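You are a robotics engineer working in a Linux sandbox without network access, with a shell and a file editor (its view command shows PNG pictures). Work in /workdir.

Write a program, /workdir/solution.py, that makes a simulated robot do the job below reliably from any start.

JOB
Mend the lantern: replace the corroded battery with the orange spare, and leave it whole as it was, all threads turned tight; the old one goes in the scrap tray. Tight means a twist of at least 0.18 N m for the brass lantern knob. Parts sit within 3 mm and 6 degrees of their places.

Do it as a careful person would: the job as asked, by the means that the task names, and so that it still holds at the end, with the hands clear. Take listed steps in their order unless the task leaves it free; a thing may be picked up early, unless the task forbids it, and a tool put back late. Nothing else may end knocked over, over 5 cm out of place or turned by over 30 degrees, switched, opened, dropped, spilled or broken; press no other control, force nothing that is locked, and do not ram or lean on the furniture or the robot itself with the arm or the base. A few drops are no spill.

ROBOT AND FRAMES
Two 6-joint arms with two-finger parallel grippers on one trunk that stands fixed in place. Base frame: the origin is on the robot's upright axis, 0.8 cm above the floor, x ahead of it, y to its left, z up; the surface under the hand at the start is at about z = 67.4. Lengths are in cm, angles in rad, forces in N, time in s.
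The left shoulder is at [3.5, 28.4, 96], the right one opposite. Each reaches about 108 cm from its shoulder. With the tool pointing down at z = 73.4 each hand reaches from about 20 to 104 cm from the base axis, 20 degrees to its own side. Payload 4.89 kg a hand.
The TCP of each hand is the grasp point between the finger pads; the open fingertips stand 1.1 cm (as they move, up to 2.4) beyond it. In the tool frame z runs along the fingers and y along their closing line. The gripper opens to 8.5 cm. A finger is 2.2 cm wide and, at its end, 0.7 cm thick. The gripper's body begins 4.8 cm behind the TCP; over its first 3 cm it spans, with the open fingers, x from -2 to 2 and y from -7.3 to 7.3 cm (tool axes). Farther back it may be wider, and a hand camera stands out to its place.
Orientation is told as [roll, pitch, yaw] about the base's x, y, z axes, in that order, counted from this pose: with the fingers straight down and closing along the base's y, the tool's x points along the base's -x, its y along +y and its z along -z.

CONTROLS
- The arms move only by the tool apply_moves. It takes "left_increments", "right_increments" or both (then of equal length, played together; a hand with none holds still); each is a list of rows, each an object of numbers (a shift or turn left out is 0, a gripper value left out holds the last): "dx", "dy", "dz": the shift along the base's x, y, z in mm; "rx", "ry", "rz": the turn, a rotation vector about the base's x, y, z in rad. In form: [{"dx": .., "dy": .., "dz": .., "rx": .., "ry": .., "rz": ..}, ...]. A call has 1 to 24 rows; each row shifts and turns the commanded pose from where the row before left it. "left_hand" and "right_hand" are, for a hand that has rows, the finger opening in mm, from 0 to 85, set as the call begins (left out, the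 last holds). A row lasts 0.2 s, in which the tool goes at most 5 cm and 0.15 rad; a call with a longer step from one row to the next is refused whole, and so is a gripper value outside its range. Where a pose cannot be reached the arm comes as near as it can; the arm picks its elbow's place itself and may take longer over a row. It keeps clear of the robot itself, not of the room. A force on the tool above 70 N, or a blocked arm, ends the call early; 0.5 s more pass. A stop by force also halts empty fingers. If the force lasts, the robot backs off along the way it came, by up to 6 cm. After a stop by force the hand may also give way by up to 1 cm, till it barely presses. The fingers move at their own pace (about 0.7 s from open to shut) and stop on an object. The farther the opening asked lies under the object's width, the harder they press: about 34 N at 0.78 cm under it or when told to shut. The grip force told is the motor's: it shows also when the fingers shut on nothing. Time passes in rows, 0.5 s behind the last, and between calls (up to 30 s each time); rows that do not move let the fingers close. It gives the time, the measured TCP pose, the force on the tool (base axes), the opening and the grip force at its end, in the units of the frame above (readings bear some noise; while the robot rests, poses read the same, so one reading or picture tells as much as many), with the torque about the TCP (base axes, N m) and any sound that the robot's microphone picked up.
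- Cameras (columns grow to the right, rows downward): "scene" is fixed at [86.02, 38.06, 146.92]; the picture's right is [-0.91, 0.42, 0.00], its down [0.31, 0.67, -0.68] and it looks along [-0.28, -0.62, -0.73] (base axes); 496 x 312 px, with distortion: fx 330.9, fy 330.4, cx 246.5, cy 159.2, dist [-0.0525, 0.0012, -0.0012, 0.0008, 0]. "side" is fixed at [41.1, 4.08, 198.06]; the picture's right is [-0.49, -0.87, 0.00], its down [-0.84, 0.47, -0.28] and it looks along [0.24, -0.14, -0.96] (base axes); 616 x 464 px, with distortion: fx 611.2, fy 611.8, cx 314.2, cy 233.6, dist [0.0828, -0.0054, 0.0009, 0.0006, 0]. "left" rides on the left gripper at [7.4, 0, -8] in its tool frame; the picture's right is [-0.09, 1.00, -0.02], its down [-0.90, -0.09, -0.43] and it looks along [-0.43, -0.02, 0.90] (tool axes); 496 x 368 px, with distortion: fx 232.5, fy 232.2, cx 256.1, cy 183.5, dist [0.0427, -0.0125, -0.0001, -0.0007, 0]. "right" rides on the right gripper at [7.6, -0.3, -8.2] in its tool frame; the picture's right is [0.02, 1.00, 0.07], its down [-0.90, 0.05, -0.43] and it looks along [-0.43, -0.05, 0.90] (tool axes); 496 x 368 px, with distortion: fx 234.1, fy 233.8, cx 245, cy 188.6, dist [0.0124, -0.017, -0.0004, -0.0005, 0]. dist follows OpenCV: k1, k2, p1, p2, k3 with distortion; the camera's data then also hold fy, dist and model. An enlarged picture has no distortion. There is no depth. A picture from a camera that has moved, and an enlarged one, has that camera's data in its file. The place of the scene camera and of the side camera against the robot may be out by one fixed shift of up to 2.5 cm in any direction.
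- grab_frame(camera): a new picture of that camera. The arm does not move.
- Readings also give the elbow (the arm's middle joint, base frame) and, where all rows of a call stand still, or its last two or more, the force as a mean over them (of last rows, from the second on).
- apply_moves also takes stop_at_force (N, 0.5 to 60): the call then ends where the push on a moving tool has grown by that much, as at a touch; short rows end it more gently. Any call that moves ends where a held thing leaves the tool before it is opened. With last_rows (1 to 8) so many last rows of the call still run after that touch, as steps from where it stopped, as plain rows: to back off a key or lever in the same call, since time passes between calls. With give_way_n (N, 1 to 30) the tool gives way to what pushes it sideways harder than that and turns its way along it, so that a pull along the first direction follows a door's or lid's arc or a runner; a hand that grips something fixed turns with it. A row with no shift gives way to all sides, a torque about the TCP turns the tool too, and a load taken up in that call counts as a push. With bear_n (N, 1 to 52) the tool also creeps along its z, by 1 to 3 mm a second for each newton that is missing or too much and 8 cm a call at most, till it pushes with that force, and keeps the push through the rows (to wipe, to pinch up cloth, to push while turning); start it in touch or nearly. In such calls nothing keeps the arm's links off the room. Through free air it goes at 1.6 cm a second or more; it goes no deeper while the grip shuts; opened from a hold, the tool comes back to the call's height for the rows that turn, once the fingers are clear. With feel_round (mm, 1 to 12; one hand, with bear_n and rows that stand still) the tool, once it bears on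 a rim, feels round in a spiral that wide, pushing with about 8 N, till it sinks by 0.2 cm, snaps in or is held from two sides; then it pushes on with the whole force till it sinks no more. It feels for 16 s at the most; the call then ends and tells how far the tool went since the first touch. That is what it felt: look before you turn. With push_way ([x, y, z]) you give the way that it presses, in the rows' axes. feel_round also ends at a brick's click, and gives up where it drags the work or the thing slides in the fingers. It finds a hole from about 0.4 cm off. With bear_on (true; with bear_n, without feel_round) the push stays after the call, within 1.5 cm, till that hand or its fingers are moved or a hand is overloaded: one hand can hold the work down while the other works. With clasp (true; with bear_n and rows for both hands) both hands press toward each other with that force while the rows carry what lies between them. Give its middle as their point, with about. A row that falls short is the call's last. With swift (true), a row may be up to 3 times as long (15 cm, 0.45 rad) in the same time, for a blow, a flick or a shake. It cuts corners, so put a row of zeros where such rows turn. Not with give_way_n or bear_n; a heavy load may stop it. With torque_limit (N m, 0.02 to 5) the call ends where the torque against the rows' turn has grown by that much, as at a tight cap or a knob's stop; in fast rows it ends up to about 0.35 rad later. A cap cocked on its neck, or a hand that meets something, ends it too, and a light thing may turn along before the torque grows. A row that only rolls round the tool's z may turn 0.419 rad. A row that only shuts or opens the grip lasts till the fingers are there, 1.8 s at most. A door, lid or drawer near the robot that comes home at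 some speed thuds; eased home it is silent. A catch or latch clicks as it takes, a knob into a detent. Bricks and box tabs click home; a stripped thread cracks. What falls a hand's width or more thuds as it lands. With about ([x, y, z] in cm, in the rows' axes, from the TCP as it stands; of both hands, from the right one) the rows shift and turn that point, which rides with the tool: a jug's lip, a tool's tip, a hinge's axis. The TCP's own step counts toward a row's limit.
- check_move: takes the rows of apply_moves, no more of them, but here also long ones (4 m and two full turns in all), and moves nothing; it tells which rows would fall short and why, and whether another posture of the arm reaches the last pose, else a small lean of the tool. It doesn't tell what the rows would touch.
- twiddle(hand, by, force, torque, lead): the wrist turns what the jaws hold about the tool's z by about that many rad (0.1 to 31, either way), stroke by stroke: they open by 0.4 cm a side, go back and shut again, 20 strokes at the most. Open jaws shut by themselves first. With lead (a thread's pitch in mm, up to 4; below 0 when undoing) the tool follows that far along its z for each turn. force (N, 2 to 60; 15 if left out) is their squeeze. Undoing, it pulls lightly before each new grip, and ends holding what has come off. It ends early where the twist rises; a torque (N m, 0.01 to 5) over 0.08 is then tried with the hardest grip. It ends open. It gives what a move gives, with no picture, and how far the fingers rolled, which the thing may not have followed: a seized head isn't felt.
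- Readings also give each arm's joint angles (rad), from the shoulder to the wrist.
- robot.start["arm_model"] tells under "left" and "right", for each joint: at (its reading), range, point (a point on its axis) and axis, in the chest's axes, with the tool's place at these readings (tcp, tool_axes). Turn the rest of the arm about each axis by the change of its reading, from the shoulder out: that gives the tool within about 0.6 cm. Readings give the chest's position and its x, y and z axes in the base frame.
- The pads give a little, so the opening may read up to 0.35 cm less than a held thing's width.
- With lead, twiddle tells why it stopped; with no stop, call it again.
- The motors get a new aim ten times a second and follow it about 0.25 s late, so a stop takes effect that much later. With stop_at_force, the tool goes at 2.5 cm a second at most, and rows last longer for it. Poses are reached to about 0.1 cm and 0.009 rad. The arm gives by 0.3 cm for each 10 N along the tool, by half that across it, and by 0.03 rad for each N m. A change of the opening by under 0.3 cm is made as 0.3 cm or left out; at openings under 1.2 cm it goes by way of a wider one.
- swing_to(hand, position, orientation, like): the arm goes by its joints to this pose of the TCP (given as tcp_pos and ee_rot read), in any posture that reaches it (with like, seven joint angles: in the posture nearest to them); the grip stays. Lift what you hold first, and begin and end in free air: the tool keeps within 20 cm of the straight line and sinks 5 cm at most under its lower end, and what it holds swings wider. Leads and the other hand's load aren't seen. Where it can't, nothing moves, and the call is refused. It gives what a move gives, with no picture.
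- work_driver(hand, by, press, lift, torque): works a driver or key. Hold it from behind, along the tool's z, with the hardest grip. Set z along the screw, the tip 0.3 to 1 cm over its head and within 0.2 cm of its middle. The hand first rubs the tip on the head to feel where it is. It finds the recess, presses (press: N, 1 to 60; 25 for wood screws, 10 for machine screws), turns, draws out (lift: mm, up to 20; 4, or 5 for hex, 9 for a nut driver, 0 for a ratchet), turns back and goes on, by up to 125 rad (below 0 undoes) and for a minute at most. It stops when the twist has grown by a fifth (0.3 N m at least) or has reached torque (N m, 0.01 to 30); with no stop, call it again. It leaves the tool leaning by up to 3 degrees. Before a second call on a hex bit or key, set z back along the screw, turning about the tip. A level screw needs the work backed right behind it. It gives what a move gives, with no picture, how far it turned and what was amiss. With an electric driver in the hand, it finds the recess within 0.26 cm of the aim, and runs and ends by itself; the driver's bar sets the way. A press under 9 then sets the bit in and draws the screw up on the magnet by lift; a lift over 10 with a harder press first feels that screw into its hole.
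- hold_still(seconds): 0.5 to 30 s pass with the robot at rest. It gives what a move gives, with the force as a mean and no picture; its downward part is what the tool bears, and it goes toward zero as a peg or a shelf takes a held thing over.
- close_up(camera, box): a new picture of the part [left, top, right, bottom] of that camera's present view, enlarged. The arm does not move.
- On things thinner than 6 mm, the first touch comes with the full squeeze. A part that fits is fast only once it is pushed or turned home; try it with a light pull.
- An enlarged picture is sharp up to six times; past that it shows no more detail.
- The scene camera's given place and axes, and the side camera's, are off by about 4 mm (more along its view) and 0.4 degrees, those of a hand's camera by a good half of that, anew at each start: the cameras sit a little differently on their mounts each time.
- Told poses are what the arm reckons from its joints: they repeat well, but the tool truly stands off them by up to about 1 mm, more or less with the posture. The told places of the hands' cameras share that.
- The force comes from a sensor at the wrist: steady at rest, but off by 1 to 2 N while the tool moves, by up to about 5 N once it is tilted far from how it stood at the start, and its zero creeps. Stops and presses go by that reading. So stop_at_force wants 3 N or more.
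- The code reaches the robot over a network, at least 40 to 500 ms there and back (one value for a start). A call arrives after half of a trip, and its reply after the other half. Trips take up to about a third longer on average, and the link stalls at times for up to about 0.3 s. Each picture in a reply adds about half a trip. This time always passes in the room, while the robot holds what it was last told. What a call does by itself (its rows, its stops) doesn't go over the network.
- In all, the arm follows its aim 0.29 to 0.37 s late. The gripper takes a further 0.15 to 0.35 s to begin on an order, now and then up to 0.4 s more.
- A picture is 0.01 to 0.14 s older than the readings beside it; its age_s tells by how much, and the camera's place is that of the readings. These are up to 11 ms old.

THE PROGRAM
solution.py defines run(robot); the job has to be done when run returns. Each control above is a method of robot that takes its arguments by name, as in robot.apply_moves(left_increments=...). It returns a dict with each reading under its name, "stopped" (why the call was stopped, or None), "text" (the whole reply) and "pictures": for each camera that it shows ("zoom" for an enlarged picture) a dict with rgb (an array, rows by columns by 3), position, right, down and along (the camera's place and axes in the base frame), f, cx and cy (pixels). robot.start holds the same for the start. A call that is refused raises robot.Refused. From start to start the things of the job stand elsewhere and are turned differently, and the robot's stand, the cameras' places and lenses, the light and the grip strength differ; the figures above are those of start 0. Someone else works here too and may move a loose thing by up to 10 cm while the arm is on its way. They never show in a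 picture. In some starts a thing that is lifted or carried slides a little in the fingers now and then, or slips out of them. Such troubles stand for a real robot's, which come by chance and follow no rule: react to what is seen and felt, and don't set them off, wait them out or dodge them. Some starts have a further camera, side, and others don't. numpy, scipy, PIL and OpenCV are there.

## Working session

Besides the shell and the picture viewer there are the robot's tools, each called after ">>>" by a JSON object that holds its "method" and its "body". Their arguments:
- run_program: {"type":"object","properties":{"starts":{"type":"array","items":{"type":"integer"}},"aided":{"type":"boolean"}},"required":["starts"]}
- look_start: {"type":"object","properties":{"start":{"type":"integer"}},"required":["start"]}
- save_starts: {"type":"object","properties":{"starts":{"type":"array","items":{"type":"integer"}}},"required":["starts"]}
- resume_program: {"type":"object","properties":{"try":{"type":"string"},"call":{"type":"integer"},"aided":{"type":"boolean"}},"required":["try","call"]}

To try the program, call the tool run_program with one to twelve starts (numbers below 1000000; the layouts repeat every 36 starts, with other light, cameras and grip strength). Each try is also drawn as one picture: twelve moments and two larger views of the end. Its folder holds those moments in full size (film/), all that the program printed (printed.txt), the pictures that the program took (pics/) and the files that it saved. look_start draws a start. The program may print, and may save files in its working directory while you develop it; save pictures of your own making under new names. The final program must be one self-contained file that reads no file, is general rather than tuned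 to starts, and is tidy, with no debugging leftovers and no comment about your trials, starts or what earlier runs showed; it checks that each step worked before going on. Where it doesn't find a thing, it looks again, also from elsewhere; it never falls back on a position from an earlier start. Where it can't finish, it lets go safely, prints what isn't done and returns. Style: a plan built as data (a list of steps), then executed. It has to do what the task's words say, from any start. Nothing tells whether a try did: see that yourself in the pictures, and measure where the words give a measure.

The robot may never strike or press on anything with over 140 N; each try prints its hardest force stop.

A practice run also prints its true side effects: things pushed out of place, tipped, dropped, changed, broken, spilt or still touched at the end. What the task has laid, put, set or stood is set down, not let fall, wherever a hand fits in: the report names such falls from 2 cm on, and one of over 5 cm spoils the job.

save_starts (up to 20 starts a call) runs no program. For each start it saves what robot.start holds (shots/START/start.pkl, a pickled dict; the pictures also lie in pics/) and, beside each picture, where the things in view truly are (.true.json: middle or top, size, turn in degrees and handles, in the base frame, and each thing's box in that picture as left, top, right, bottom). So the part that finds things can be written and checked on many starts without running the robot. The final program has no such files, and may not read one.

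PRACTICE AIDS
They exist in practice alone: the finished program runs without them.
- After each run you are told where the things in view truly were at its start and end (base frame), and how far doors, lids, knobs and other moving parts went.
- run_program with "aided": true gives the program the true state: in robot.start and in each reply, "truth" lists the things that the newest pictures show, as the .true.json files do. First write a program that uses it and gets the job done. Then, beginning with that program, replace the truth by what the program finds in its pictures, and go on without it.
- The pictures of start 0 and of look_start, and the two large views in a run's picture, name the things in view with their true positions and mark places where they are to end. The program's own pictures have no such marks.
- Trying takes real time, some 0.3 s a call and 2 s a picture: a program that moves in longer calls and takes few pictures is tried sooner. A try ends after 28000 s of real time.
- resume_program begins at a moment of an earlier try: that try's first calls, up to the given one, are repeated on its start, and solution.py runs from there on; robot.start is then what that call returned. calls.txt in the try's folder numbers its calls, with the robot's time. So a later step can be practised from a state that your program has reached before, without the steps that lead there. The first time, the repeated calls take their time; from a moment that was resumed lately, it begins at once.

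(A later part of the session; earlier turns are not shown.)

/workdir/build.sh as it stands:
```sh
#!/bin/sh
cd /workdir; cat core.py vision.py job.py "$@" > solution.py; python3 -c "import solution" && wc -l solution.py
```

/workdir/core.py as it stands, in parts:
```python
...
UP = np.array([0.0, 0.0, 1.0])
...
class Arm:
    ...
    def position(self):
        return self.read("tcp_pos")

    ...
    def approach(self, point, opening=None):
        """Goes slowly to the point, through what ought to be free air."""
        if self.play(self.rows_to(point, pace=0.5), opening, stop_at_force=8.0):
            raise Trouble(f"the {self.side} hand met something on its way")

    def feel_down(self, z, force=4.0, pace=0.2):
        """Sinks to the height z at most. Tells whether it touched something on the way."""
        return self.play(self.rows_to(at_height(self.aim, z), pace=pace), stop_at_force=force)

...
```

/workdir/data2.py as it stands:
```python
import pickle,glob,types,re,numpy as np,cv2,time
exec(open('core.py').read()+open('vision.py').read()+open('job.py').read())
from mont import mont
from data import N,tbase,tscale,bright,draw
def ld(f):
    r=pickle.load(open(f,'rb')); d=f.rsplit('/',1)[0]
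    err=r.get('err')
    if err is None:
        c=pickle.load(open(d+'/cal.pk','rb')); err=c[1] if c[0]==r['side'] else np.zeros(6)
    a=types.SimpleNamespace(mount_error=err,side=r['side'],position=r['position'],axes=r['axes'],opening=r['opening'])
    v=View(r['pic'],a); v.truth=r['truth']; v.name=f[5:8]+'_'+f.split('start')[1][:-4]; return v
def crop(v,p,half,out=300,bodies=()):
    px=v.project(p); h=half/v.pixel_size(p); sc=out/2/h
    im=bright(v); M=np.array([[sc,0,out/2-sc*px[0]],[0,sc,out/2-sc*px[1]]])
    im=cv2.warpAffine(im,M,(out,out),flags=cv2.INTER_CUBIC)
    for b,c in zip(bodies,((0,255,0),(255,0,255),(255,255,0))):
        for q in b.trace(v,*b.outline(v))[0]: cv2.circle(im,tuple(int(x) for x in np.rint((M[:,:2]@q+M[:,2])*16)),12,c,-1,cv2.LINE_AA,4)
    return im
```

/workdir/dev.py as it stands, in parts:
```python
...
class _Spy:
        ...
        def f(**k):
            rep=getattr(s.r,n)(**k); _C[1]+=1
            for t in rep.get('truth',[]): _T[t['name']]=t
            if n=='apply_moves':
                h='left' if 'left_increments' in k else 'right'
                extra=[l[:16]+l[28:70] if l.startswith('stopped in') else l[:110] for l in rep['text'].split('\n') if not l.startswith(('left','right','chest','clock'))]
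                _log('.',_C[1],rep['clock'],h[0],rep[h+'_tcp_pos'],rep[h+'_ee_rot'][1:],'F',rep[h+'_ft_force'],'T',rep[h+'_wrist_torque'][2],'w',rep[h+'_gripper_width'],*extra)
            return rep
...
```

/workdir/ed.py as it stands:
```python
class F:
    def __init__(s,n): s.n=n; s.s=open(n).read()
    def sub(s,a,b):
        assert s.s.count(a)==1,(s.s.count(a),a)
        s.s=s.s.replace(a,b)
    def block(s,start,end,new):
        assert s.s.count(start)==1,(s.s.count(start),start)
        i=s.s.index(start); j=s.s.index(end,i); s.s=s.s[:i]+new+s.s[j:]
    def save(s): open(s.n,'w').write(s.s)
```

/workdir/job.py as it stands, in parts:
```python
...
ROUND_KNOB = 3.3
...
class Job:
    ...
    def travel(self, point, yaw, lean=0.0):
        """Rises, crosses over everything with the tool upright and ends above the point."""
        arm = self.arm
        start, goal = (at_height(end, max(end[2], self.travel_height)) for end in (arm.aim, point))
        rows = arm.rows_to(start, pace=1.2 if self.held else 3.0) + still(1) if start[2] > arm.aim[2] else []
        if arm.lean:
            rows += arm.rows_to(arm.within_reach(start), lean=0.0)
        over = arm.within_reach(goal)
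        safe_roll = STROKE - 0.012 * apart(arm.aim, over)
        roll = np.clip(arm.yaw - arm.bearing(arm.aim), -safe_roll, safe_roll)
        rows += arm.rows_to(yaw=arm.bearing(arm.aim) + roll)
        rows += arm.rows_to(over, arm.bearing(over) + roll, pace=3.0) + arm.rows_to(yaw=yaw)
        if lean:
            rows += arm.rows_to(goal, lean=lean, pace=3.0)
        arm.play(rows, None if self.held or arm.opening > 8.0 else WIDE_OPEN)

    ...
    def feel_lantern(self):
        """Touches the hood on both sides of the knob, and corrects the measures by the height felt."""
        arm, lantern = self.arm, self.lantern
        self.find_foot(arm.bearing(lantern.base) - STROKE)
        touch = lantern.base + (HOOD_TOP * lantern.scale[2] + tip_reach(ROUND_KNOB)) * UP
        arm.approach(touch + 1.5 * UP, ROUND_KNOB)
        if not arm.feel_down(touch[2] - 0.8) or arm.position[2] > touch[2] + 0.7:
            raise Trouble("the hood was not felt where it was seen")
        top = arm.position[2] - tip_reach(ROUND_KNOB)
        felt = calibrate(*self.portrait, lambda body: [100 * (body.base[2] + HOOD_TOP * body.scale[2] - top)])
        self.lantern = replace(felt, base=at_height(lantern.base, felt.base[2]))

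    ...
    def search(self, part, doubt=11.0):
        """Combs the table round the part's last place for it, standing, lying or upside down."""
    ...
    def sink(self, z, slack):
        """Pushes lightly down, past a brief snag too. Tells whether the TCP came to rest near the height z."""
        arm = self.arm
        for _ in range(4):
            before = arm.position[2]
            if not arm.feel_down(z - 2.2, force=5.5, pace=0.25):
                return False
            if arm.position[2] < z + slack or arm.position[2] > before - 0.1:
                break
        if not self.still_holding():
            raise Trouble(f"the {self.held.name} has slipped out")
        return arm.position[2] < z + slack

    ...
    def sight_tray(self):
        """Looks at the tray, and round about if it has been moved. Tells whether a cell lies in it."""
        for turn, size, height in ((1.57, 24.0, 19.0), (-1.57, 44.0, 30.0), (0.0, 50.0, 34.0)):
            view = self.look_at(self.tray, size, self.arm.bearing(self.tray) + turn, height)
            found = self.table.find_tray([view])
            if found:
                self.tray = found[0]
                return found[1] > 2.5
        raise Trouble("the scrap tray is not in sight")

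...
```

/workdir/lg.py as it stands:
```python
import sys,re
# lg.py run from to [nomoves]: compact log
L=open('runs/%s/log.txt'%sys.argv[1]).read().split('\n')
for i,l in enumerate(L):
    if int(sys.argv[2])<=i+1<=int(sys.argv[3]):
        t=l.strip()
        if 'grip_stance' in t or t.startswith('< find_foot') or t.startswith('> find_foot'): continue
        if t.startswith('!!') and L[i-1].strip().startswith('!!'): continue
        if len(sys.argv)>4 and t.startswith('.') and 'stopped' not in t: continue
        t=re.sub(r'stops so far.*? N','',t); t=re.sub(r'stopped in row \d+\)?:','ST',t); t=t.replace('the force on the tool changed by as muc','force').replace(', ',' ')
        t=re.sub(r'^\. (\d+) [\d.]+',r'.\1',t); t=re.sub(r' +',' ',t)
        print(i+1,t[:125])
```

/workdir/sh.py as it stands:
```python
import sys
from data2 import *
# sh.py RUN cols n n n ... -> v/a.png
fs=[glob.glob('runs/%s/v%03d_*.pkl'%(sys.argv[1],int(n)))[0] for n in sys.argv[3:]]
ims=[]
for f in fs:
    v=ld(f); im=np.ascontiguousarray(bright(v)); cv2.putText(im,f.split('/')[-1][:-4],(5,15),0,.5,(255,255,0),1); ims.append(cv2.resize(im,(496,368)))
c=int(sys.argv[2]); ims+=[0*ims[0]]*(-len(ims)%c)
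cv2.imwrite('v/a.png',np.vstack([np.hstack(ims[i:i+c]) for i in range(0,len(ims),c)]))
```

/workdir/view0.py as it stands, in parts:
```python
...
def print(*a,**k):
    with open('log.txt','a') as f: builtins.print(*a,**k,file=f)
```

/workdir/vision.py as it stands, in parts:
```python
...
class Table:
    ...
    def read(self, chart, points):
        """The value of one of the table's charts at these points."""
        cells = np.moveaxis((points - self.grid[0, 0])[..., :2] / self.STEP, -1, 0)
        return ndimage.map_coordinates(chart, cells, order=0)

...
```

```bash
cd /workdir; python3 lg.py 026_start144 11 48; for d in runs/02[0236]_*; do echo -n "$(basename $d | cut -c10-) $(grep LANTERN $d/log.txt | head -2| sed -E 's/.*B\[ *([^]]*)\].*\[.*\[.*/\1/' | awk '{z[NR]=$3} END{printf "%.2f", z[2]-z[1]}') | "; done; echo; grep -h HELPER runs/026_*/log.txt; grep -A12 -h "^> find_spare" runs/026_*/log.txt | grep FOUND;  for d in runs/026_*; do grep -m1 FOUND $d/log.txt; done
```

```text
11 likely (0.48,B[ 84.5 -15. 67.6])
12 < find_tray (v0,v1,v2,v3) = ([ 79.75 -36. 67.6 ],0.00)
13 .18 l [48.04 47.99 99.63] [-0.002 -0.002] F [0.9 -0.2 -0.4] T 0.0 w 8.52
14 > measure_lantern
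15 .19 r [84.39 -14.94 82.25] [-0.002 0.171] F [0.4 -0.6 0.4] T -0.01 w 8.52
16 .21 r [79.46 -15.8 88.64] [-0.002 0.173] F [0.1 -0.1 -0.4] T -0.01 w 8.52
17 .23 r [83.25 -9.06 85.71] [0.003 1.77] F [0.2 -0.3 0.2] T -0.01 w 8.52
18 .25 r [84.35 -14.97 84.67] [0.0 -1.73] F [0.2 0.2 -0.1] T -0.01 w 8.52
19 .27 r [84.4 -14.98 82.23] [0.0 -2.611] F [0.1 0.1 0.0] T 0.0 w 8.52
20 < best_near v8 0.10 = (0.60,B[ 84.65 -14.91 68.05])
21 < best_near v9 0.10 = (0.61,B[ 84.65 -14.91 68.05])
22 < best_near v10 0.10 = (0.59,B[ 84.65 -14.91 68.05])
23 < best_near v11 0.10 = (0.57,B[ 84.65 -14.91 68.05])
24 < best_near v12 0.10 = (0.53,B[ 84.65 -14.91 68.05])
25 LANTERN B[ 84.65 -14.91 68.05] [1.003 1.003 0.998] [-0.17 0.162 0.066 -0.005 0.003 -0.003] table 67.60
26 > draw_near
27 > feel_lantern
29 .29 r [84.51 -14.82 83.29] [-0.002 -2.611] F [0.3 0.0 0.0] T -0.03 w 8.52
30 < best_near v13 1.50 = (0.45,B[ 84.58 -14.91 68.05])
32 .31 r [84.54 -14.81 81.68] [0.0 -2.611] F [0.2 0.0 0.6] T 0.01 w 3.31
33 .32 r [84.51 -14.83 79.46] [0.0 -2.611] F [-0.2 0.5 2.8] T 0.01 w 3.31
34 !! feel_lantern the hood was not felt where it was seen
35 > recover
36 .33 r [84.51 -14.83 79.46] [0.0 -2.611] F [0.3 0.2 3.0] T 0.01 w 3.31
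37 .34 r [84.53 -14.82 83.28] [0.0 -2.611] F [0.1 -0.1 -0.7] T -0.01 w 4.72
38 > feel_lantern
40 .35 r [84.53 -14.82 83.27] [0.0 -2.611] F [0.3 -0.3 -0.8] T -0.01 w 8.52
41 < best_near v14 1.50 = (0.46,B[ 84.63 -14.92 68.05])
43 .37 r [84.53 -14.82 81.67] [0.0 -2.611] F [0.2 -0.1 0.3] T 0.0 w 3.28
44 .38 r [84.52 -14.84 79.48] [0.0 -2.611] F [-0.2 0.2 1.9] T 0.02 w 3.28
45 !! feel_lantern the hood was not felt where it was seen
46 > recover
47 .39 r [84.52 -14.84 79.48] [0.0 -2.611] F [0.0 0.2 2.1] T 0.02 w 3.28
48 .40 r [84.5 -14.85 83.35] [0.002 -2.611] F [0.5 -0.1 -0.6] T -0.01 w 4.68
0 -0.19 | 1 0.00 | 11 -0.11 | 12 -0.25 | 13 -0.27 | 14 -0.51 | 17 0.44 | 18 -0.45 | 2 0.15 | 3 0.24 | 5 0.16 | 9 0.22 | 72 -0.19 | 74 -0.30 | 76 0.44 | 78 0.00 | 79 -0.53 | 80 0.14 | 82 -0.09 | 85 0.38 | 87 -0.02 | 88 -0.06 | 89 -0.29 | 91 0.09 | 109 0.06 | 110 -0.01 | 111 -0.14 | 113 -0.05 | 115 0.02 | 117 -0.16 | 119 -0.36 | 120 0.33 | 122 0.06 | 126 0.22 | 127 0.26 | 78 0.04 | 117 -0.21 | 122 -0.19 | 144 -68.05 | 145 0.03 | 148 0.39 | 149 0.09 | 152 0.35 | 153 -0.24 | 154 0.27 | 157 -0.41 | 158 -0.21 | 160 0.22 | 
HELPER [ 0.228  0.306 -0.392 -0.002 -0.002  0.003]
HELPER [-0.005 -0.114 -0.642  0.005  0.002 -0.012]
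HELPER [-0.065  0.103 -0.025  0.     0.002 -0.011]
HELPER [ 0.013  0.104  0.216 -0.    -0.001  0.006]
HELPER [-0.105 -0.007  0.919  0.     0.001 -0.006]
HELPER [ 0.136 -0.095 -0.269  0.008 -0.01   0.006]
HELPER [ 0.213  0.124 -0.359 -0.003 -0.003  0.   ]
HELPER [ 0.025  0.069  0.151 -0.003 -0.005  0.006]
HELPER [ 0.039 -0.038 -0.187 -0.001 -0.     0.   ]
HELPER [0.141 0.059 0.087 0.    0.001 0.004]
HELPER [-0.163 -0.097 -0.011  0.006  0.002  0.001]
 FOUND [93.81 11.03 76.16] [0. 0. 1.] true [93.8, 11.1, 76.1] 0
 FOUND [97.76 11.16 73.19] [0. 0. 1.] true [97.7, 11.0, 73.1] 0
 FOUND [89.98 37.86 67.32] [0. 0. 1.] true [90.0, 37.9, 67.2] 0
 FOUND [70.   50.18 68.25] [0. 0. 1.] true [70.0, 50.2, 68.1] 0
 FOUND [81.95 30.75 71.58] [0. 0. 1.] true [82.0, 30.7, 71.4] 0
 FOUND [93.83 11.12 76.18] [0. 0. 1.] true [93.8, 11.1, 76.1] 0
 FOUND [80.49 42.85 70.9 ] [0. 0. 1.] true [80.5, 42.8, 70.8] 0
 FOUND [80.   34.55 70.93] [0. 0. 1.] true [80.0, 34.4, 70.8] 0
 FOUND [97.74 11.09 73.29] [0. 0. 1.] true [97.7, 11.0, 73.1] 0
 FOUND [93.11 10.54 72.38] [0. 0. 1.] true [93.1, 10.6, 72.3] 0
 FOUND [93.81 11.03 76.16] [0. 0. 1.] true [93.8, 11.1, 76.1] 0
 FOUND [97.76 11.16 73.19] [0. 0. 1.] true [97.7, 11.0, 73.1] 0
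 FOUND [80.67  2.95 71.75] [0. 0. 1.] true [80.6, 2.9, 71.8] 0
 FOUND [89.98 37.86 67.32] [0. 0. 1.] true [90.0, 37.9, 67.2] 0
 FOUND [70.   50.18 68.25] [0. 0. 1.] true [70.0, 50.2, 68.1] 0
 FOUND [81.95 30.75 71.58] [0. 0. 1.] true [82.0, 30.7, 71.4] 0
 FOUND [93.83 11.12 76.18] [0. 0. 1.] true [93.8, 11.1, 76.1] 0
 FOUND [80.49 42.85 70.9 ] [0. 0. 1.] true [80.5, 42.8, 70.8] 0
 FOUND [80.   34.55 70.93] [0. 0. 1.] true [80.0, 34.4, 70.8] 0
 FOUND [97.74 11.09 73.29] [0. 0. 1.] true [97.7, 11.0, 73.1] 0
 FOUND [93.11 10.54 72.38] [0. 0. 1.] true [93.1, 10.6, 72.3] 0
```

```bash
cd /workdir && cat > audit.py <<'E'
import re,glob,sys,collections,numpy as np
S=collections.defaultdict(list)
for d in sorted(sum([glob.glob('runs/%s_*'%r) for r in sys.argv[1:]],[])):
    st=[];last=None;sc=None;L=open(d+'/log.txt').read().split('\n');nm=d[5:].replace('start','')
    for i,l in enumerate(L):
        dep=len(l)-len(l.lstrip()); t=l.strip()
        if t.startswith('> '): st=st[:dep]+[t[2:]]
        ctx=[s.split()[0] for s in st[:dep]]
        part=next((w for s in st[::-1] for w in ('knob','hood','globe','old','spare') if ' '+w in s),'')
        if t.startswith('LANTERN'): sc=float(re.search(r'\] \[(\S+)',t).group(1))
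        m=re.match(r'\. \d+ \S+ \w \[(.*?)\] \[.*?\] F \[(.*?)\] T (\S+) w (\S+)',t)
        if m: prev=last; last=(float(m.group(1).split(',')[2]),float(m.group(2).split(',')[2]),float(m.group(4)))
        if t.startswith('< sink'): S['sink %s %s'%('tray' if ctx[-2:]==['scrap','lower'] else ctx[-1],part)].append((last[0]-float(st[dep].split()[1]),nm))
        if t.startswith('> note_held'): S['width '+part].append((last[2]-2*sc*dict(knob=1.08,hood=2.6,globe=2.5,old=.63,spare=.63)[part],nm))
        m=re.match(r'< best_near v\d+ (\S+) = \((\S+?),',t)
        if m and 'confirm' not in ctx:
            if ctx[-1]=='find_foot' and m.group(1)=='1.50': S['foot '+(part if ctx[-2]=='refit' else '')].append((float(m.group(2)),nm))
            if m.group(1)=='0.10': S[ctx[-1]].append((float(m.group(2)),nm))
            if m.group(1)=='0.20': S['inspect'].append((float(m.group(2)),nm))
            if m.group(1)=='0.25' and ctx[-1]!='seen_seated': S['socket '+part].append((float(m.group(2)),nm))
            if m.group(1)=='0.25' and ctx[-1]=='seen_seated': S['seated %s %d'%(part,'seen_seated' in L[i+1])].append((float(m.group(2)),nm))
        m=re.match(r'< sight_knob = \((\S+),(\S+)\)',t)
        if m:
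            S['knob like '+ctx[-1]].append((float(m.group(1)),nm)); S['knob gap '+' '.join(ctx[-2:])].append((float(m.group(2)),nm))
        m=re.match(r'< find_tray .*\],(\S+)\)',t)
        if m and ctx[-1]=='sight_tray': S['tray area %s'%(float(m.group(1))>2.5)].append((float(m.group(1)),nm))
        if t.startswith('likely') and ctx==['survey']: S['survey'].append((float(t[8:12]),nm))
for k in sorted(S):
    v=sorted(S[k]); a=np.array([x for x,_ in v])
    print('%-32s n%-4d med %.2f sd %.2f | lo %s | hi %s'%(k,len(a),np.median(a),1.48*np.median(abs(a-np.median(a))),' '.join('%.2f(%s)'%x for x in v[:2]),' '.join('%.2f(%s)'%x for x in v[-3:] if k[:4] in('sink','widt') or 'gap' in k or 'False' in k)))
E
python3 audit.py 019 020 022 023 026
```

```text
foot                             n718  med 0.49 sd 0.04 | lo 0.23(022_78) 0.23(022_78) | hi 
foot globe                       n47   med 0.57 sd 0.03 | lo 0.51(020_11) 0.53(020_9) | hi 
foot hood                        n50   med 0.50 sd 0.01 | lo 0.47(023_111) 0.47(026_153) | hi 
foot knob                        n46   med 0.47 sd 0.03 | lo 0.41(020_5) 0.42(023_111) | hi 
foot spare                       n49   med 0.60 sd 0.01 | lo 0.57(020_11) 0.57(023_111) | hi 
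gauge_helper                     n33   med 0.57 sd 0.04 | lo 0.47(026_154) 0.51(026_148) | hi 
inspect                          n46   med 0.53 sd 0.02 | lo 0.46(020_12) 0.46(023_115) | hi 
knob gap recover seen_seated     n1    med 0.60 sd 0.00 | lo 0.60(023_117) | hi 0.60(023_117)
knob gap refit seen_seated       n46   med 0.54 sd 0.04 | lo 0.42(022_76) 0.42(026_148) | hi 0.60(026_158) 0.63(020_12) 0.63(022_85)
knob gap run_down reach_knob     n50   med 0.54 sd 0.04 | lo 0.00(020_17) 0.00(022_87) | hi 0.60(026_145) 0.60(026_157) 0.60(026_158)
knob gap screw_down              n50   med 0.00 sd 0.00 | lo 0.00(019_10) 0.00(019_7) | hi 0.06(020_5) 0.06(026_145) 0.06(026_160)
knob gap tighten reach_knob      n48   med 0.00 sd 0.00 | lo 0.00(019_10) 0.00(020_0) | hi 0.06(020_5) 0.06(026_145) 0.09(020_12)
knob gap unscrew reach_knob      n48   med 0.06 sd 0.04 | lo 0.00(020_14) 0.00(020_2) | hi 0.15(023_117) 0.15(026_117) 0.15(026_153)
knob like reach_knob             n146  med 0.52 sd 0.04 | lo 0.40(023_78) 0.41(026_153) | hi 
knob like screw_down             n50   med 0.51 sd 0.04 | lo 0.43(023_109) 0.43(023_78) | hi 
knob like seen_seated            n47   med 0.52 sd 0.03 | lo 0.45(026_152) 0.46(020_18) | hi 
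measure_lantern                  n245  med 0.59 sd 0.03 | lo 0.50(020_11) 0.52(020_11) | hi 
seated globe 1                   n47   med 0.26 sd 0.03 | lo 0.20(020_17) 0.20(020_18) | hi 
seated hood 1                    n46   med 0.49 sd 0.03 | lo 0.38(023_120) 0.42(019_7) | hi 
seated spare 0                   n59   med 0.40 sd 0.04 | lo 0.27(026_152) 0.29(026_160) | hi 
seated spare 1                   n37   med 0.33 sd 0.06 | lo 0.14(020_2) 0.23(023_122) | hi 
sink lower                       n7    med -0.02 sd 0.07 | lo -1.14(023_117) -1.00(023_117) | hi -0.01(023_122) 0.03(023_122) 1.15(020_2)
sink lower globe                 n48   med 0.05 sd 0.01 | lo -0.25(019_7) -0.22(023_117) | hi 0.08(022_89) 0.08(026_158) 0.09(020_9)
sink lower hood                  n48   med 0.04 sd 0.03 | lo -0.03(023_126) -0.02(026_160) | hi 0.10(020_18) 0.10(022_79) 0.35(020_5)
sink lower knob                  n48   med -0.02 sd 0.07 | lo -0.13(022_87) -0.12(023_127) | hi 0.04(023_109) 0.05(022_76) 0.05(022_89)
sink lower old                   n4    med -0.02 sd 0.01 | lo -0.02(020_2) -0.02(022_87) | hi -0.02(022_87) -0.01(022_74) 0.17(023_110)
sink lower spare                 n18   med 0.02 sd 0.02 | lo -1.14(023_117) -0.93(020_9) | hi 0.04(022_79) 0.07(023_119) 0.21(026_160)
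sink refit globe                 n47   med -0.04 sd 0.01 | lo -1.16(026_148) -0.08(020_17) | hi -0.01(026_152) 0.00(023_119) 0.01(022_76)
sink refit hood                  n74   med 0.00 sd 0.08 | lo -0.11(020_13) -0.08(020_9) | hi 3.23(023_122) 3.23(023_122) 3.26(023_122)
sink refit knob                  n48   med 0.05 sd 0.07 | lo -0.08(022_76) -0.07(022_89) | hi 0.13(023_127) 0.53(026_145) 0.66(026_145)
sink refit spare                 n58   med 0.05 sd 0.03 | lo -0.01(023_115) 0.00(020_14) | hi 2.53(020_2) 2.58(020_2) 2.61(020_2)
sink tray old                    n48   med -0.02 sd 0.07 | lo -0.19(022_87) -0.16(020_3) | hi 0.96(026_153) 0.99(022_72) 1.00(023_117)
socket old                       n94   med 0.43 sd 0.03 | lo 0.32(020_1) 0.32(023_109) | hi 
socket spare                     n49   med 0.55 sd 0.03 | lo 0.47(020_2) 0.48(020_18) | hi 
survey                           n50   med 0.50 sd 0.04 | lo 0.38(020_18) 0.39(023_126) | hi 
tray area False                  n48   med 0.00 sd 0.00 | lo 0.00(019_10) 0.00(019_7) | hi 0.94(023_126) 1.44(023_78) 1.56(020_18)
tray area True                   n94   med 7.06 sd 0.55 | lo 5.88(019_10) 6.00(019_10) | hi 
width globe                      n96   med 0.01 sd 0.03 | lo -0.04(023_78) -0.04(023_78) | hi 0.05(023_127) 0.05(023_127) 0.06(020_2)
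width hood                       n98   med -0.03 sd 0.05 | lo -0.15(022_88) -0.11(023_113) | hi 0.04(020_14) 0.04(023_126) 0.04(023_126)
width knob                       n96   med -0.03 sd 0.03 | lo -0.11(022_91) -0.10(023_122) | hi 0.01(020_12) 0.01(020_12) 0.02(020_11)
width old                        n52   med -0.02 sd 0.02 | lo -0.05(023_122) -0.05(026_122) | hi 0.02(020_2) 0.02(020_9) 0.02(023_110)
width spare                      n68   med -0.00 sd 0.02 | lo -0.06(020_9) -0.04(020_11) | hi 0.02(020_3) 0.03(022_87) 0.04(023_78)
```

```bash
cd /workdir; n=$(grep -n "^> refit globe" runs/026_start148/log.txt | cut -d: -f1); python3 lg.py 026_start148 $n $((n+45)) | cut -c1-100 | tail -24; n=$(grep -n "^> refit knob" runs/026_start145/log.txt | cut -d: -f1); python3 lg.py 026_start145 $((n+8)) $((n+50)) | cut -c1-100 | grep -v best_near | head -26; python3 sh.py 026_start153 3 $(ls runs/026_start153/*sight_tray.pkl | sed -E 's/.*v0*([0-9]+)_.*/\1/')
```

```text
242 .135 l [80.77 38.54 78.17] [-0.001 0.131] F [-0.3 -0.5 -0.6] T -0.02 w 8.47
243 .136 l [80.8 38.56 73.23] [0.0 0.131] F [-0.1 -0.5 0.3] T 0.0 w 6.99
244 .137 l [80.8 38.54 70.0] [-0.001 0.131] F [-0.1 -0.1 0.2] T -0.01 w 6.99
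245 .138 l [80.79 38.54 70.01] [-0.001 0.131] F [0.0 -0.5 0.6] T 0.0 w 5.11
246 > note_held globe B[80.81 38.57 63.98]
247 HOLD B[-0.02 0. 6.03][ 0. 0. -1.] -0.0
249 .139 l [92.31 20.83 81.78] [-0.002 -0.091] F [-0.3 0.1 -0.6] T -0.01 w 5.11
250 < best_near v31 1.50 = (0.59,B[92.3 20.87 63.98])
252 .141 l [92.31 20.84 81.79] [-0.002 -0.089] F [-0.2 -0.4 -0.6] T -0.03 w 5.11
253 .142 l [92.26 20.92 72.98] [-0.002 -0.089] F [-0.1 0.1 -0.2] T -0.02 w 5.11
254 .143 l [92.26 20.92 72.99] [-0.002 -0.089] F [0.0 0.2 -0.1] T -0.01 w 5.11
255 > sink 71.29
256 .144 l [92.2 20.89 70.13] [-0.002 -0.089] F [-0.4 -0.2 1.4] T 0.0 w 5.11 ST force
257 < sink = True
258 .145 l [92.27 20.91 78.12] [-0.002 -0.089] F [-0.1 -0.4 -0.6] T -0.04 w 6.12
259 > seen_seated globe
261 .146 l [92.28 20.91 78.15] [-0.002 -0.089] F [-0.2 -0.1 -0.5] T -0.02 w 8.51
262 < best_near v32 1.50 = (0.51,B[92.27 20.88 63.98])
264 < best_near v32 0.25 = (0.24,B[92.28 20.92 65.26])
265 < seen_seated = True
266 > refit hood
267 > take hood
272 > confirm hood (B[95.01 30.99 63.98]) 0.45
273 .148 l [95.01 31.01 78.12] [-0.004 -0.955] F [0.0 -0.2 -0.7] T -0.01 w 8.51
378 .203 r [71.67 -32.05 83.05] [0.002 -1.316] F [0.1 -0.6 -0.1] T 0.0 w 8.53
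379 .205 r [71.67 -32.05 83.06] [0.0 0.086] F [0.6 -0.5 0.8] T 0.0 w 8.53
380 likely (0.48,B[ 71.83 -32.02 68.19])
381 < confirm = True
382 FOUND [ 71.85 -32.03 69.05] [0. 0. 1.] true [71.8 -32.1 69.1] 0
384 > grasp knob [ 71.85 -32.03 71.12] 0.09 0.00
385 .207 r [71.85 -31.98 83.03] [0.0 0.084] F [-0.1 -0.6 -0.2] T 0.0 w 8.53
386 .208 r [71.8 -32.0 73.05] [0.0 0.084] F [0.5 0.2 0.0] T -0.01 w 4.05
387 .209 r [71.79 -32.01 71.08] [0.0 0.084] F [0.7 -0.5 0.6] T 0.0 w 4.05
388 .210 r [71.89 -32.05 71.05] [0.0 0.084] F [0.5 -0.6 0.0] T -0.01 w 4.05
389 .211 r [71.89 -32.04 71.07] [0.0 0.084] F [0.0 -1.0 0.7] T -0.01 w 2.19
390 > note_held knob B[ 71.85 -32.03 68.19]
391 HOLD B[0.04 0. 2.88][ 0. 0. -1.] -0.0
393 .212 r [78.32 -23.22 83.54] [-0.003 2.849] F [0.2 -0.8 -0.4] T 0.0 w 2.19
396 .214 r [78.32 -23.24 83.55] [-0.003 2.847] F [0.3 -0.6 -0.6] T 0.01 w 2.19
397 .215 r [78.34 -23.22 82.66] [-0.003 2.847] F [0.1 -0.1 -0.2] T 0.02 w 2.19
398 .216 r [78.33 -23.22 82.65] [-0.003 2.847] F [0.0 -0.2 -0.1] T 0.02 w 2.19
399 > sink 81.07
400 .217 r [78.27 -23.21 81.61] [-0.005 2.847] F [-0.5 0.5 1.0] T -0.01 w 2.19 ST force
401 .218 r [78.26 -23.21 81.6] [-0.003 2.847] F [-0.3 0.1 0.3] T 0.0 w 2.19 ST force
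402 < sink = False
403 .219 r [78.42 -23.26 82.69] [-0.003 2.847] F [0.1 -0.6 0.0] T 0.0 w 2.19
404 > sink 81.07
405 .220 r [78.43 -23.27 81.73] [-0.003 2.847] F [-0.4 0.1 1.8] T -0.02 w 2.19 ST force
406 .221 r [78.43 -23.27 81.73] [-0.003 2.847] F [-0.3 0.0 1.5] T -0.02 w 2.19 ST force
407 < sink = False
```

View /workdir/v/a.png

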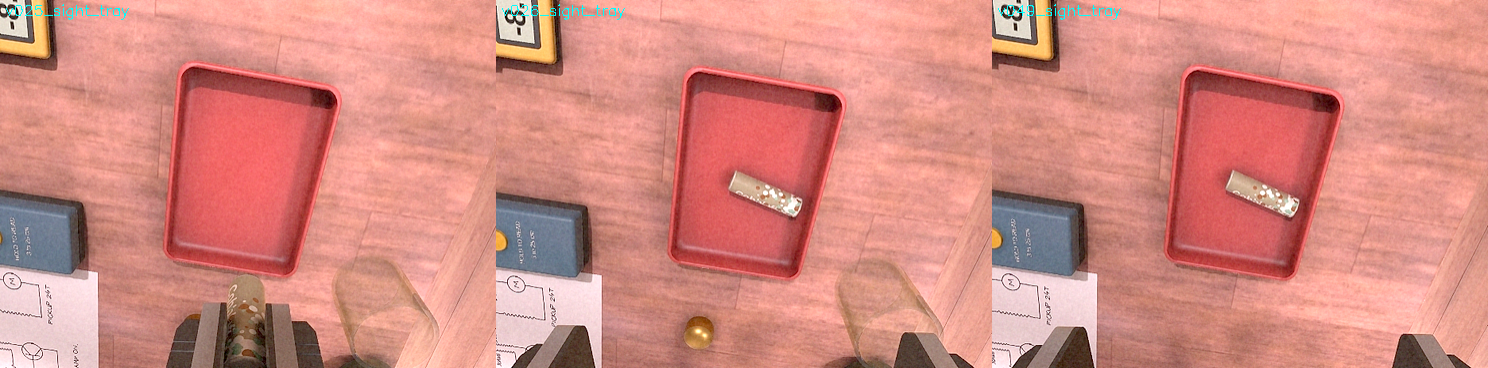

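```bash
cd /workdir && python3 - <<'E'
from ed import F
j=F('job.py')
j.sub("if arm.position[2] < z + slack or arm.position[2] > before - 0.1:","if arm.position[2] < z + 0.25 or arm.position[2] > before - 0.1:")
j.sub('''        arm = self.arm
        for _ in range(4):
            before = arm.position[2]''','''        arm = self.arm
        for _ in range(6):
            before = arm.position[2]''')
j.sub('''        arm.approach(touch + 1.5 * UP, ROUND_KNOB)
        if not arm.feel_down(touch[2] - 0.8) or arm.position[2] > touch[2] + 0.7:''','''        arm.approach(touch + 2.0 * UP, ROUND_KNOB)
        if not arm.feel_down(touch[2] - 2.0) or arm.position[2] > touch[2] + 1.2:''')
j.sub("return found[1] > 2.5","return found[1] > 3.2")
j.save()
E
grep -n "def feel_lantern" -A14 job.py; python3 marg.py 022 023 026 2>&1 | cut -c1-200 | head -20
```

```text
235:    def feel_lantern(self):
236-        """Touches the hood on both sides of the knob, and corrects the measures by the height felt."""
237-        arm, lantern = self.arm, self.lantern
238-        self.find_foot(arm.bearing(lantern.base) - STROKE)
239-        touch = lantern.base + (HOOD_TOP * lantern.scale[2] + tip_reach(ROUND_KNOB)) * UP
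240-        arm.approach(touch + 2.0 * UP, ROUND_KNOB)
241-        if not arm.feel_down(touch[2] - 2.0) or arm.position[2] > touch[2] + 1.2:
242-            raise Trouble("the hood was not felt where it was seen")
243-        top = arm.position[2] - tip_reach(ROUND_KNOB)
244-        felt = calibrate(*self.portrait, lambda body: [100 * (body.base[2] + HOOD_TOP * body.scale[2] - top)])
245-        self.lantern = replace(felt, base=at_height(lantern.base, felt.base[2]))
246-
247-    def gauge_helper(self):
248-        """Finds how the helping hand's camera sits, from its views of the lantern, whose height and size are known."""
249-        self.use(self.helper)
-empty tray 34 -1.44@78 -0.94@126 -0.94@89 -0.75@76 med 0.0
-gap(.3) 35 -0.06@145 -0.06@160 -0.03@111 -0.03@115 med 0.0
calib(.35) 208 0.47@154 0.51@148 0.52@120 0.52@122 med 0.59
confirm globe 24 0.21@120 0.23@91 0.24@115 0.24@91 med 0.3
confirm hood 26 0.47@115 0.47@120 0.49@113 0.49@126 med 0.515
confirm knob 22 0.39@120 0.45@119 0.45@88 0.47@115 med 0.515
confirm old 3 0.37@87 0.38@74 0.39@110 med 0.38
confirm spare 29 0.32@117 0.34@126 0.35@115 0.35@79 med 0.42
foot(.28) 633 0.3@74 0.36@82 0.38@79 0.38@85 med 0.5
inspect(.35) 33 0.46@115 0.48@109 0.48@126 0.48@148 med 0.53
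knob seated(.33) 171 0.4@78 0.41@153 0.43@109 0.43@109 med 0.52
seated globe 34 0.2@149 0.21@109 0.21@113 0.21@74 med 0.26
seated hood 33 0.38@120 0.43@115 0.43@91 0.45@111 med 0.5
seated spare 34 0.16@158 0.17@160 0.18@153 0.19@117 med 0.305
survey lantern(.27) 36 0.39@126 0.41@154 0.41@82 0.42@78 med 0.5
tray area(2.5) 67 6.12@149 6.19@149 6.19@79 6.31@79 med 7.06
```

```bash
cd /workdir && ./build.sh dev.py
```

```text
1503 solution.py
```

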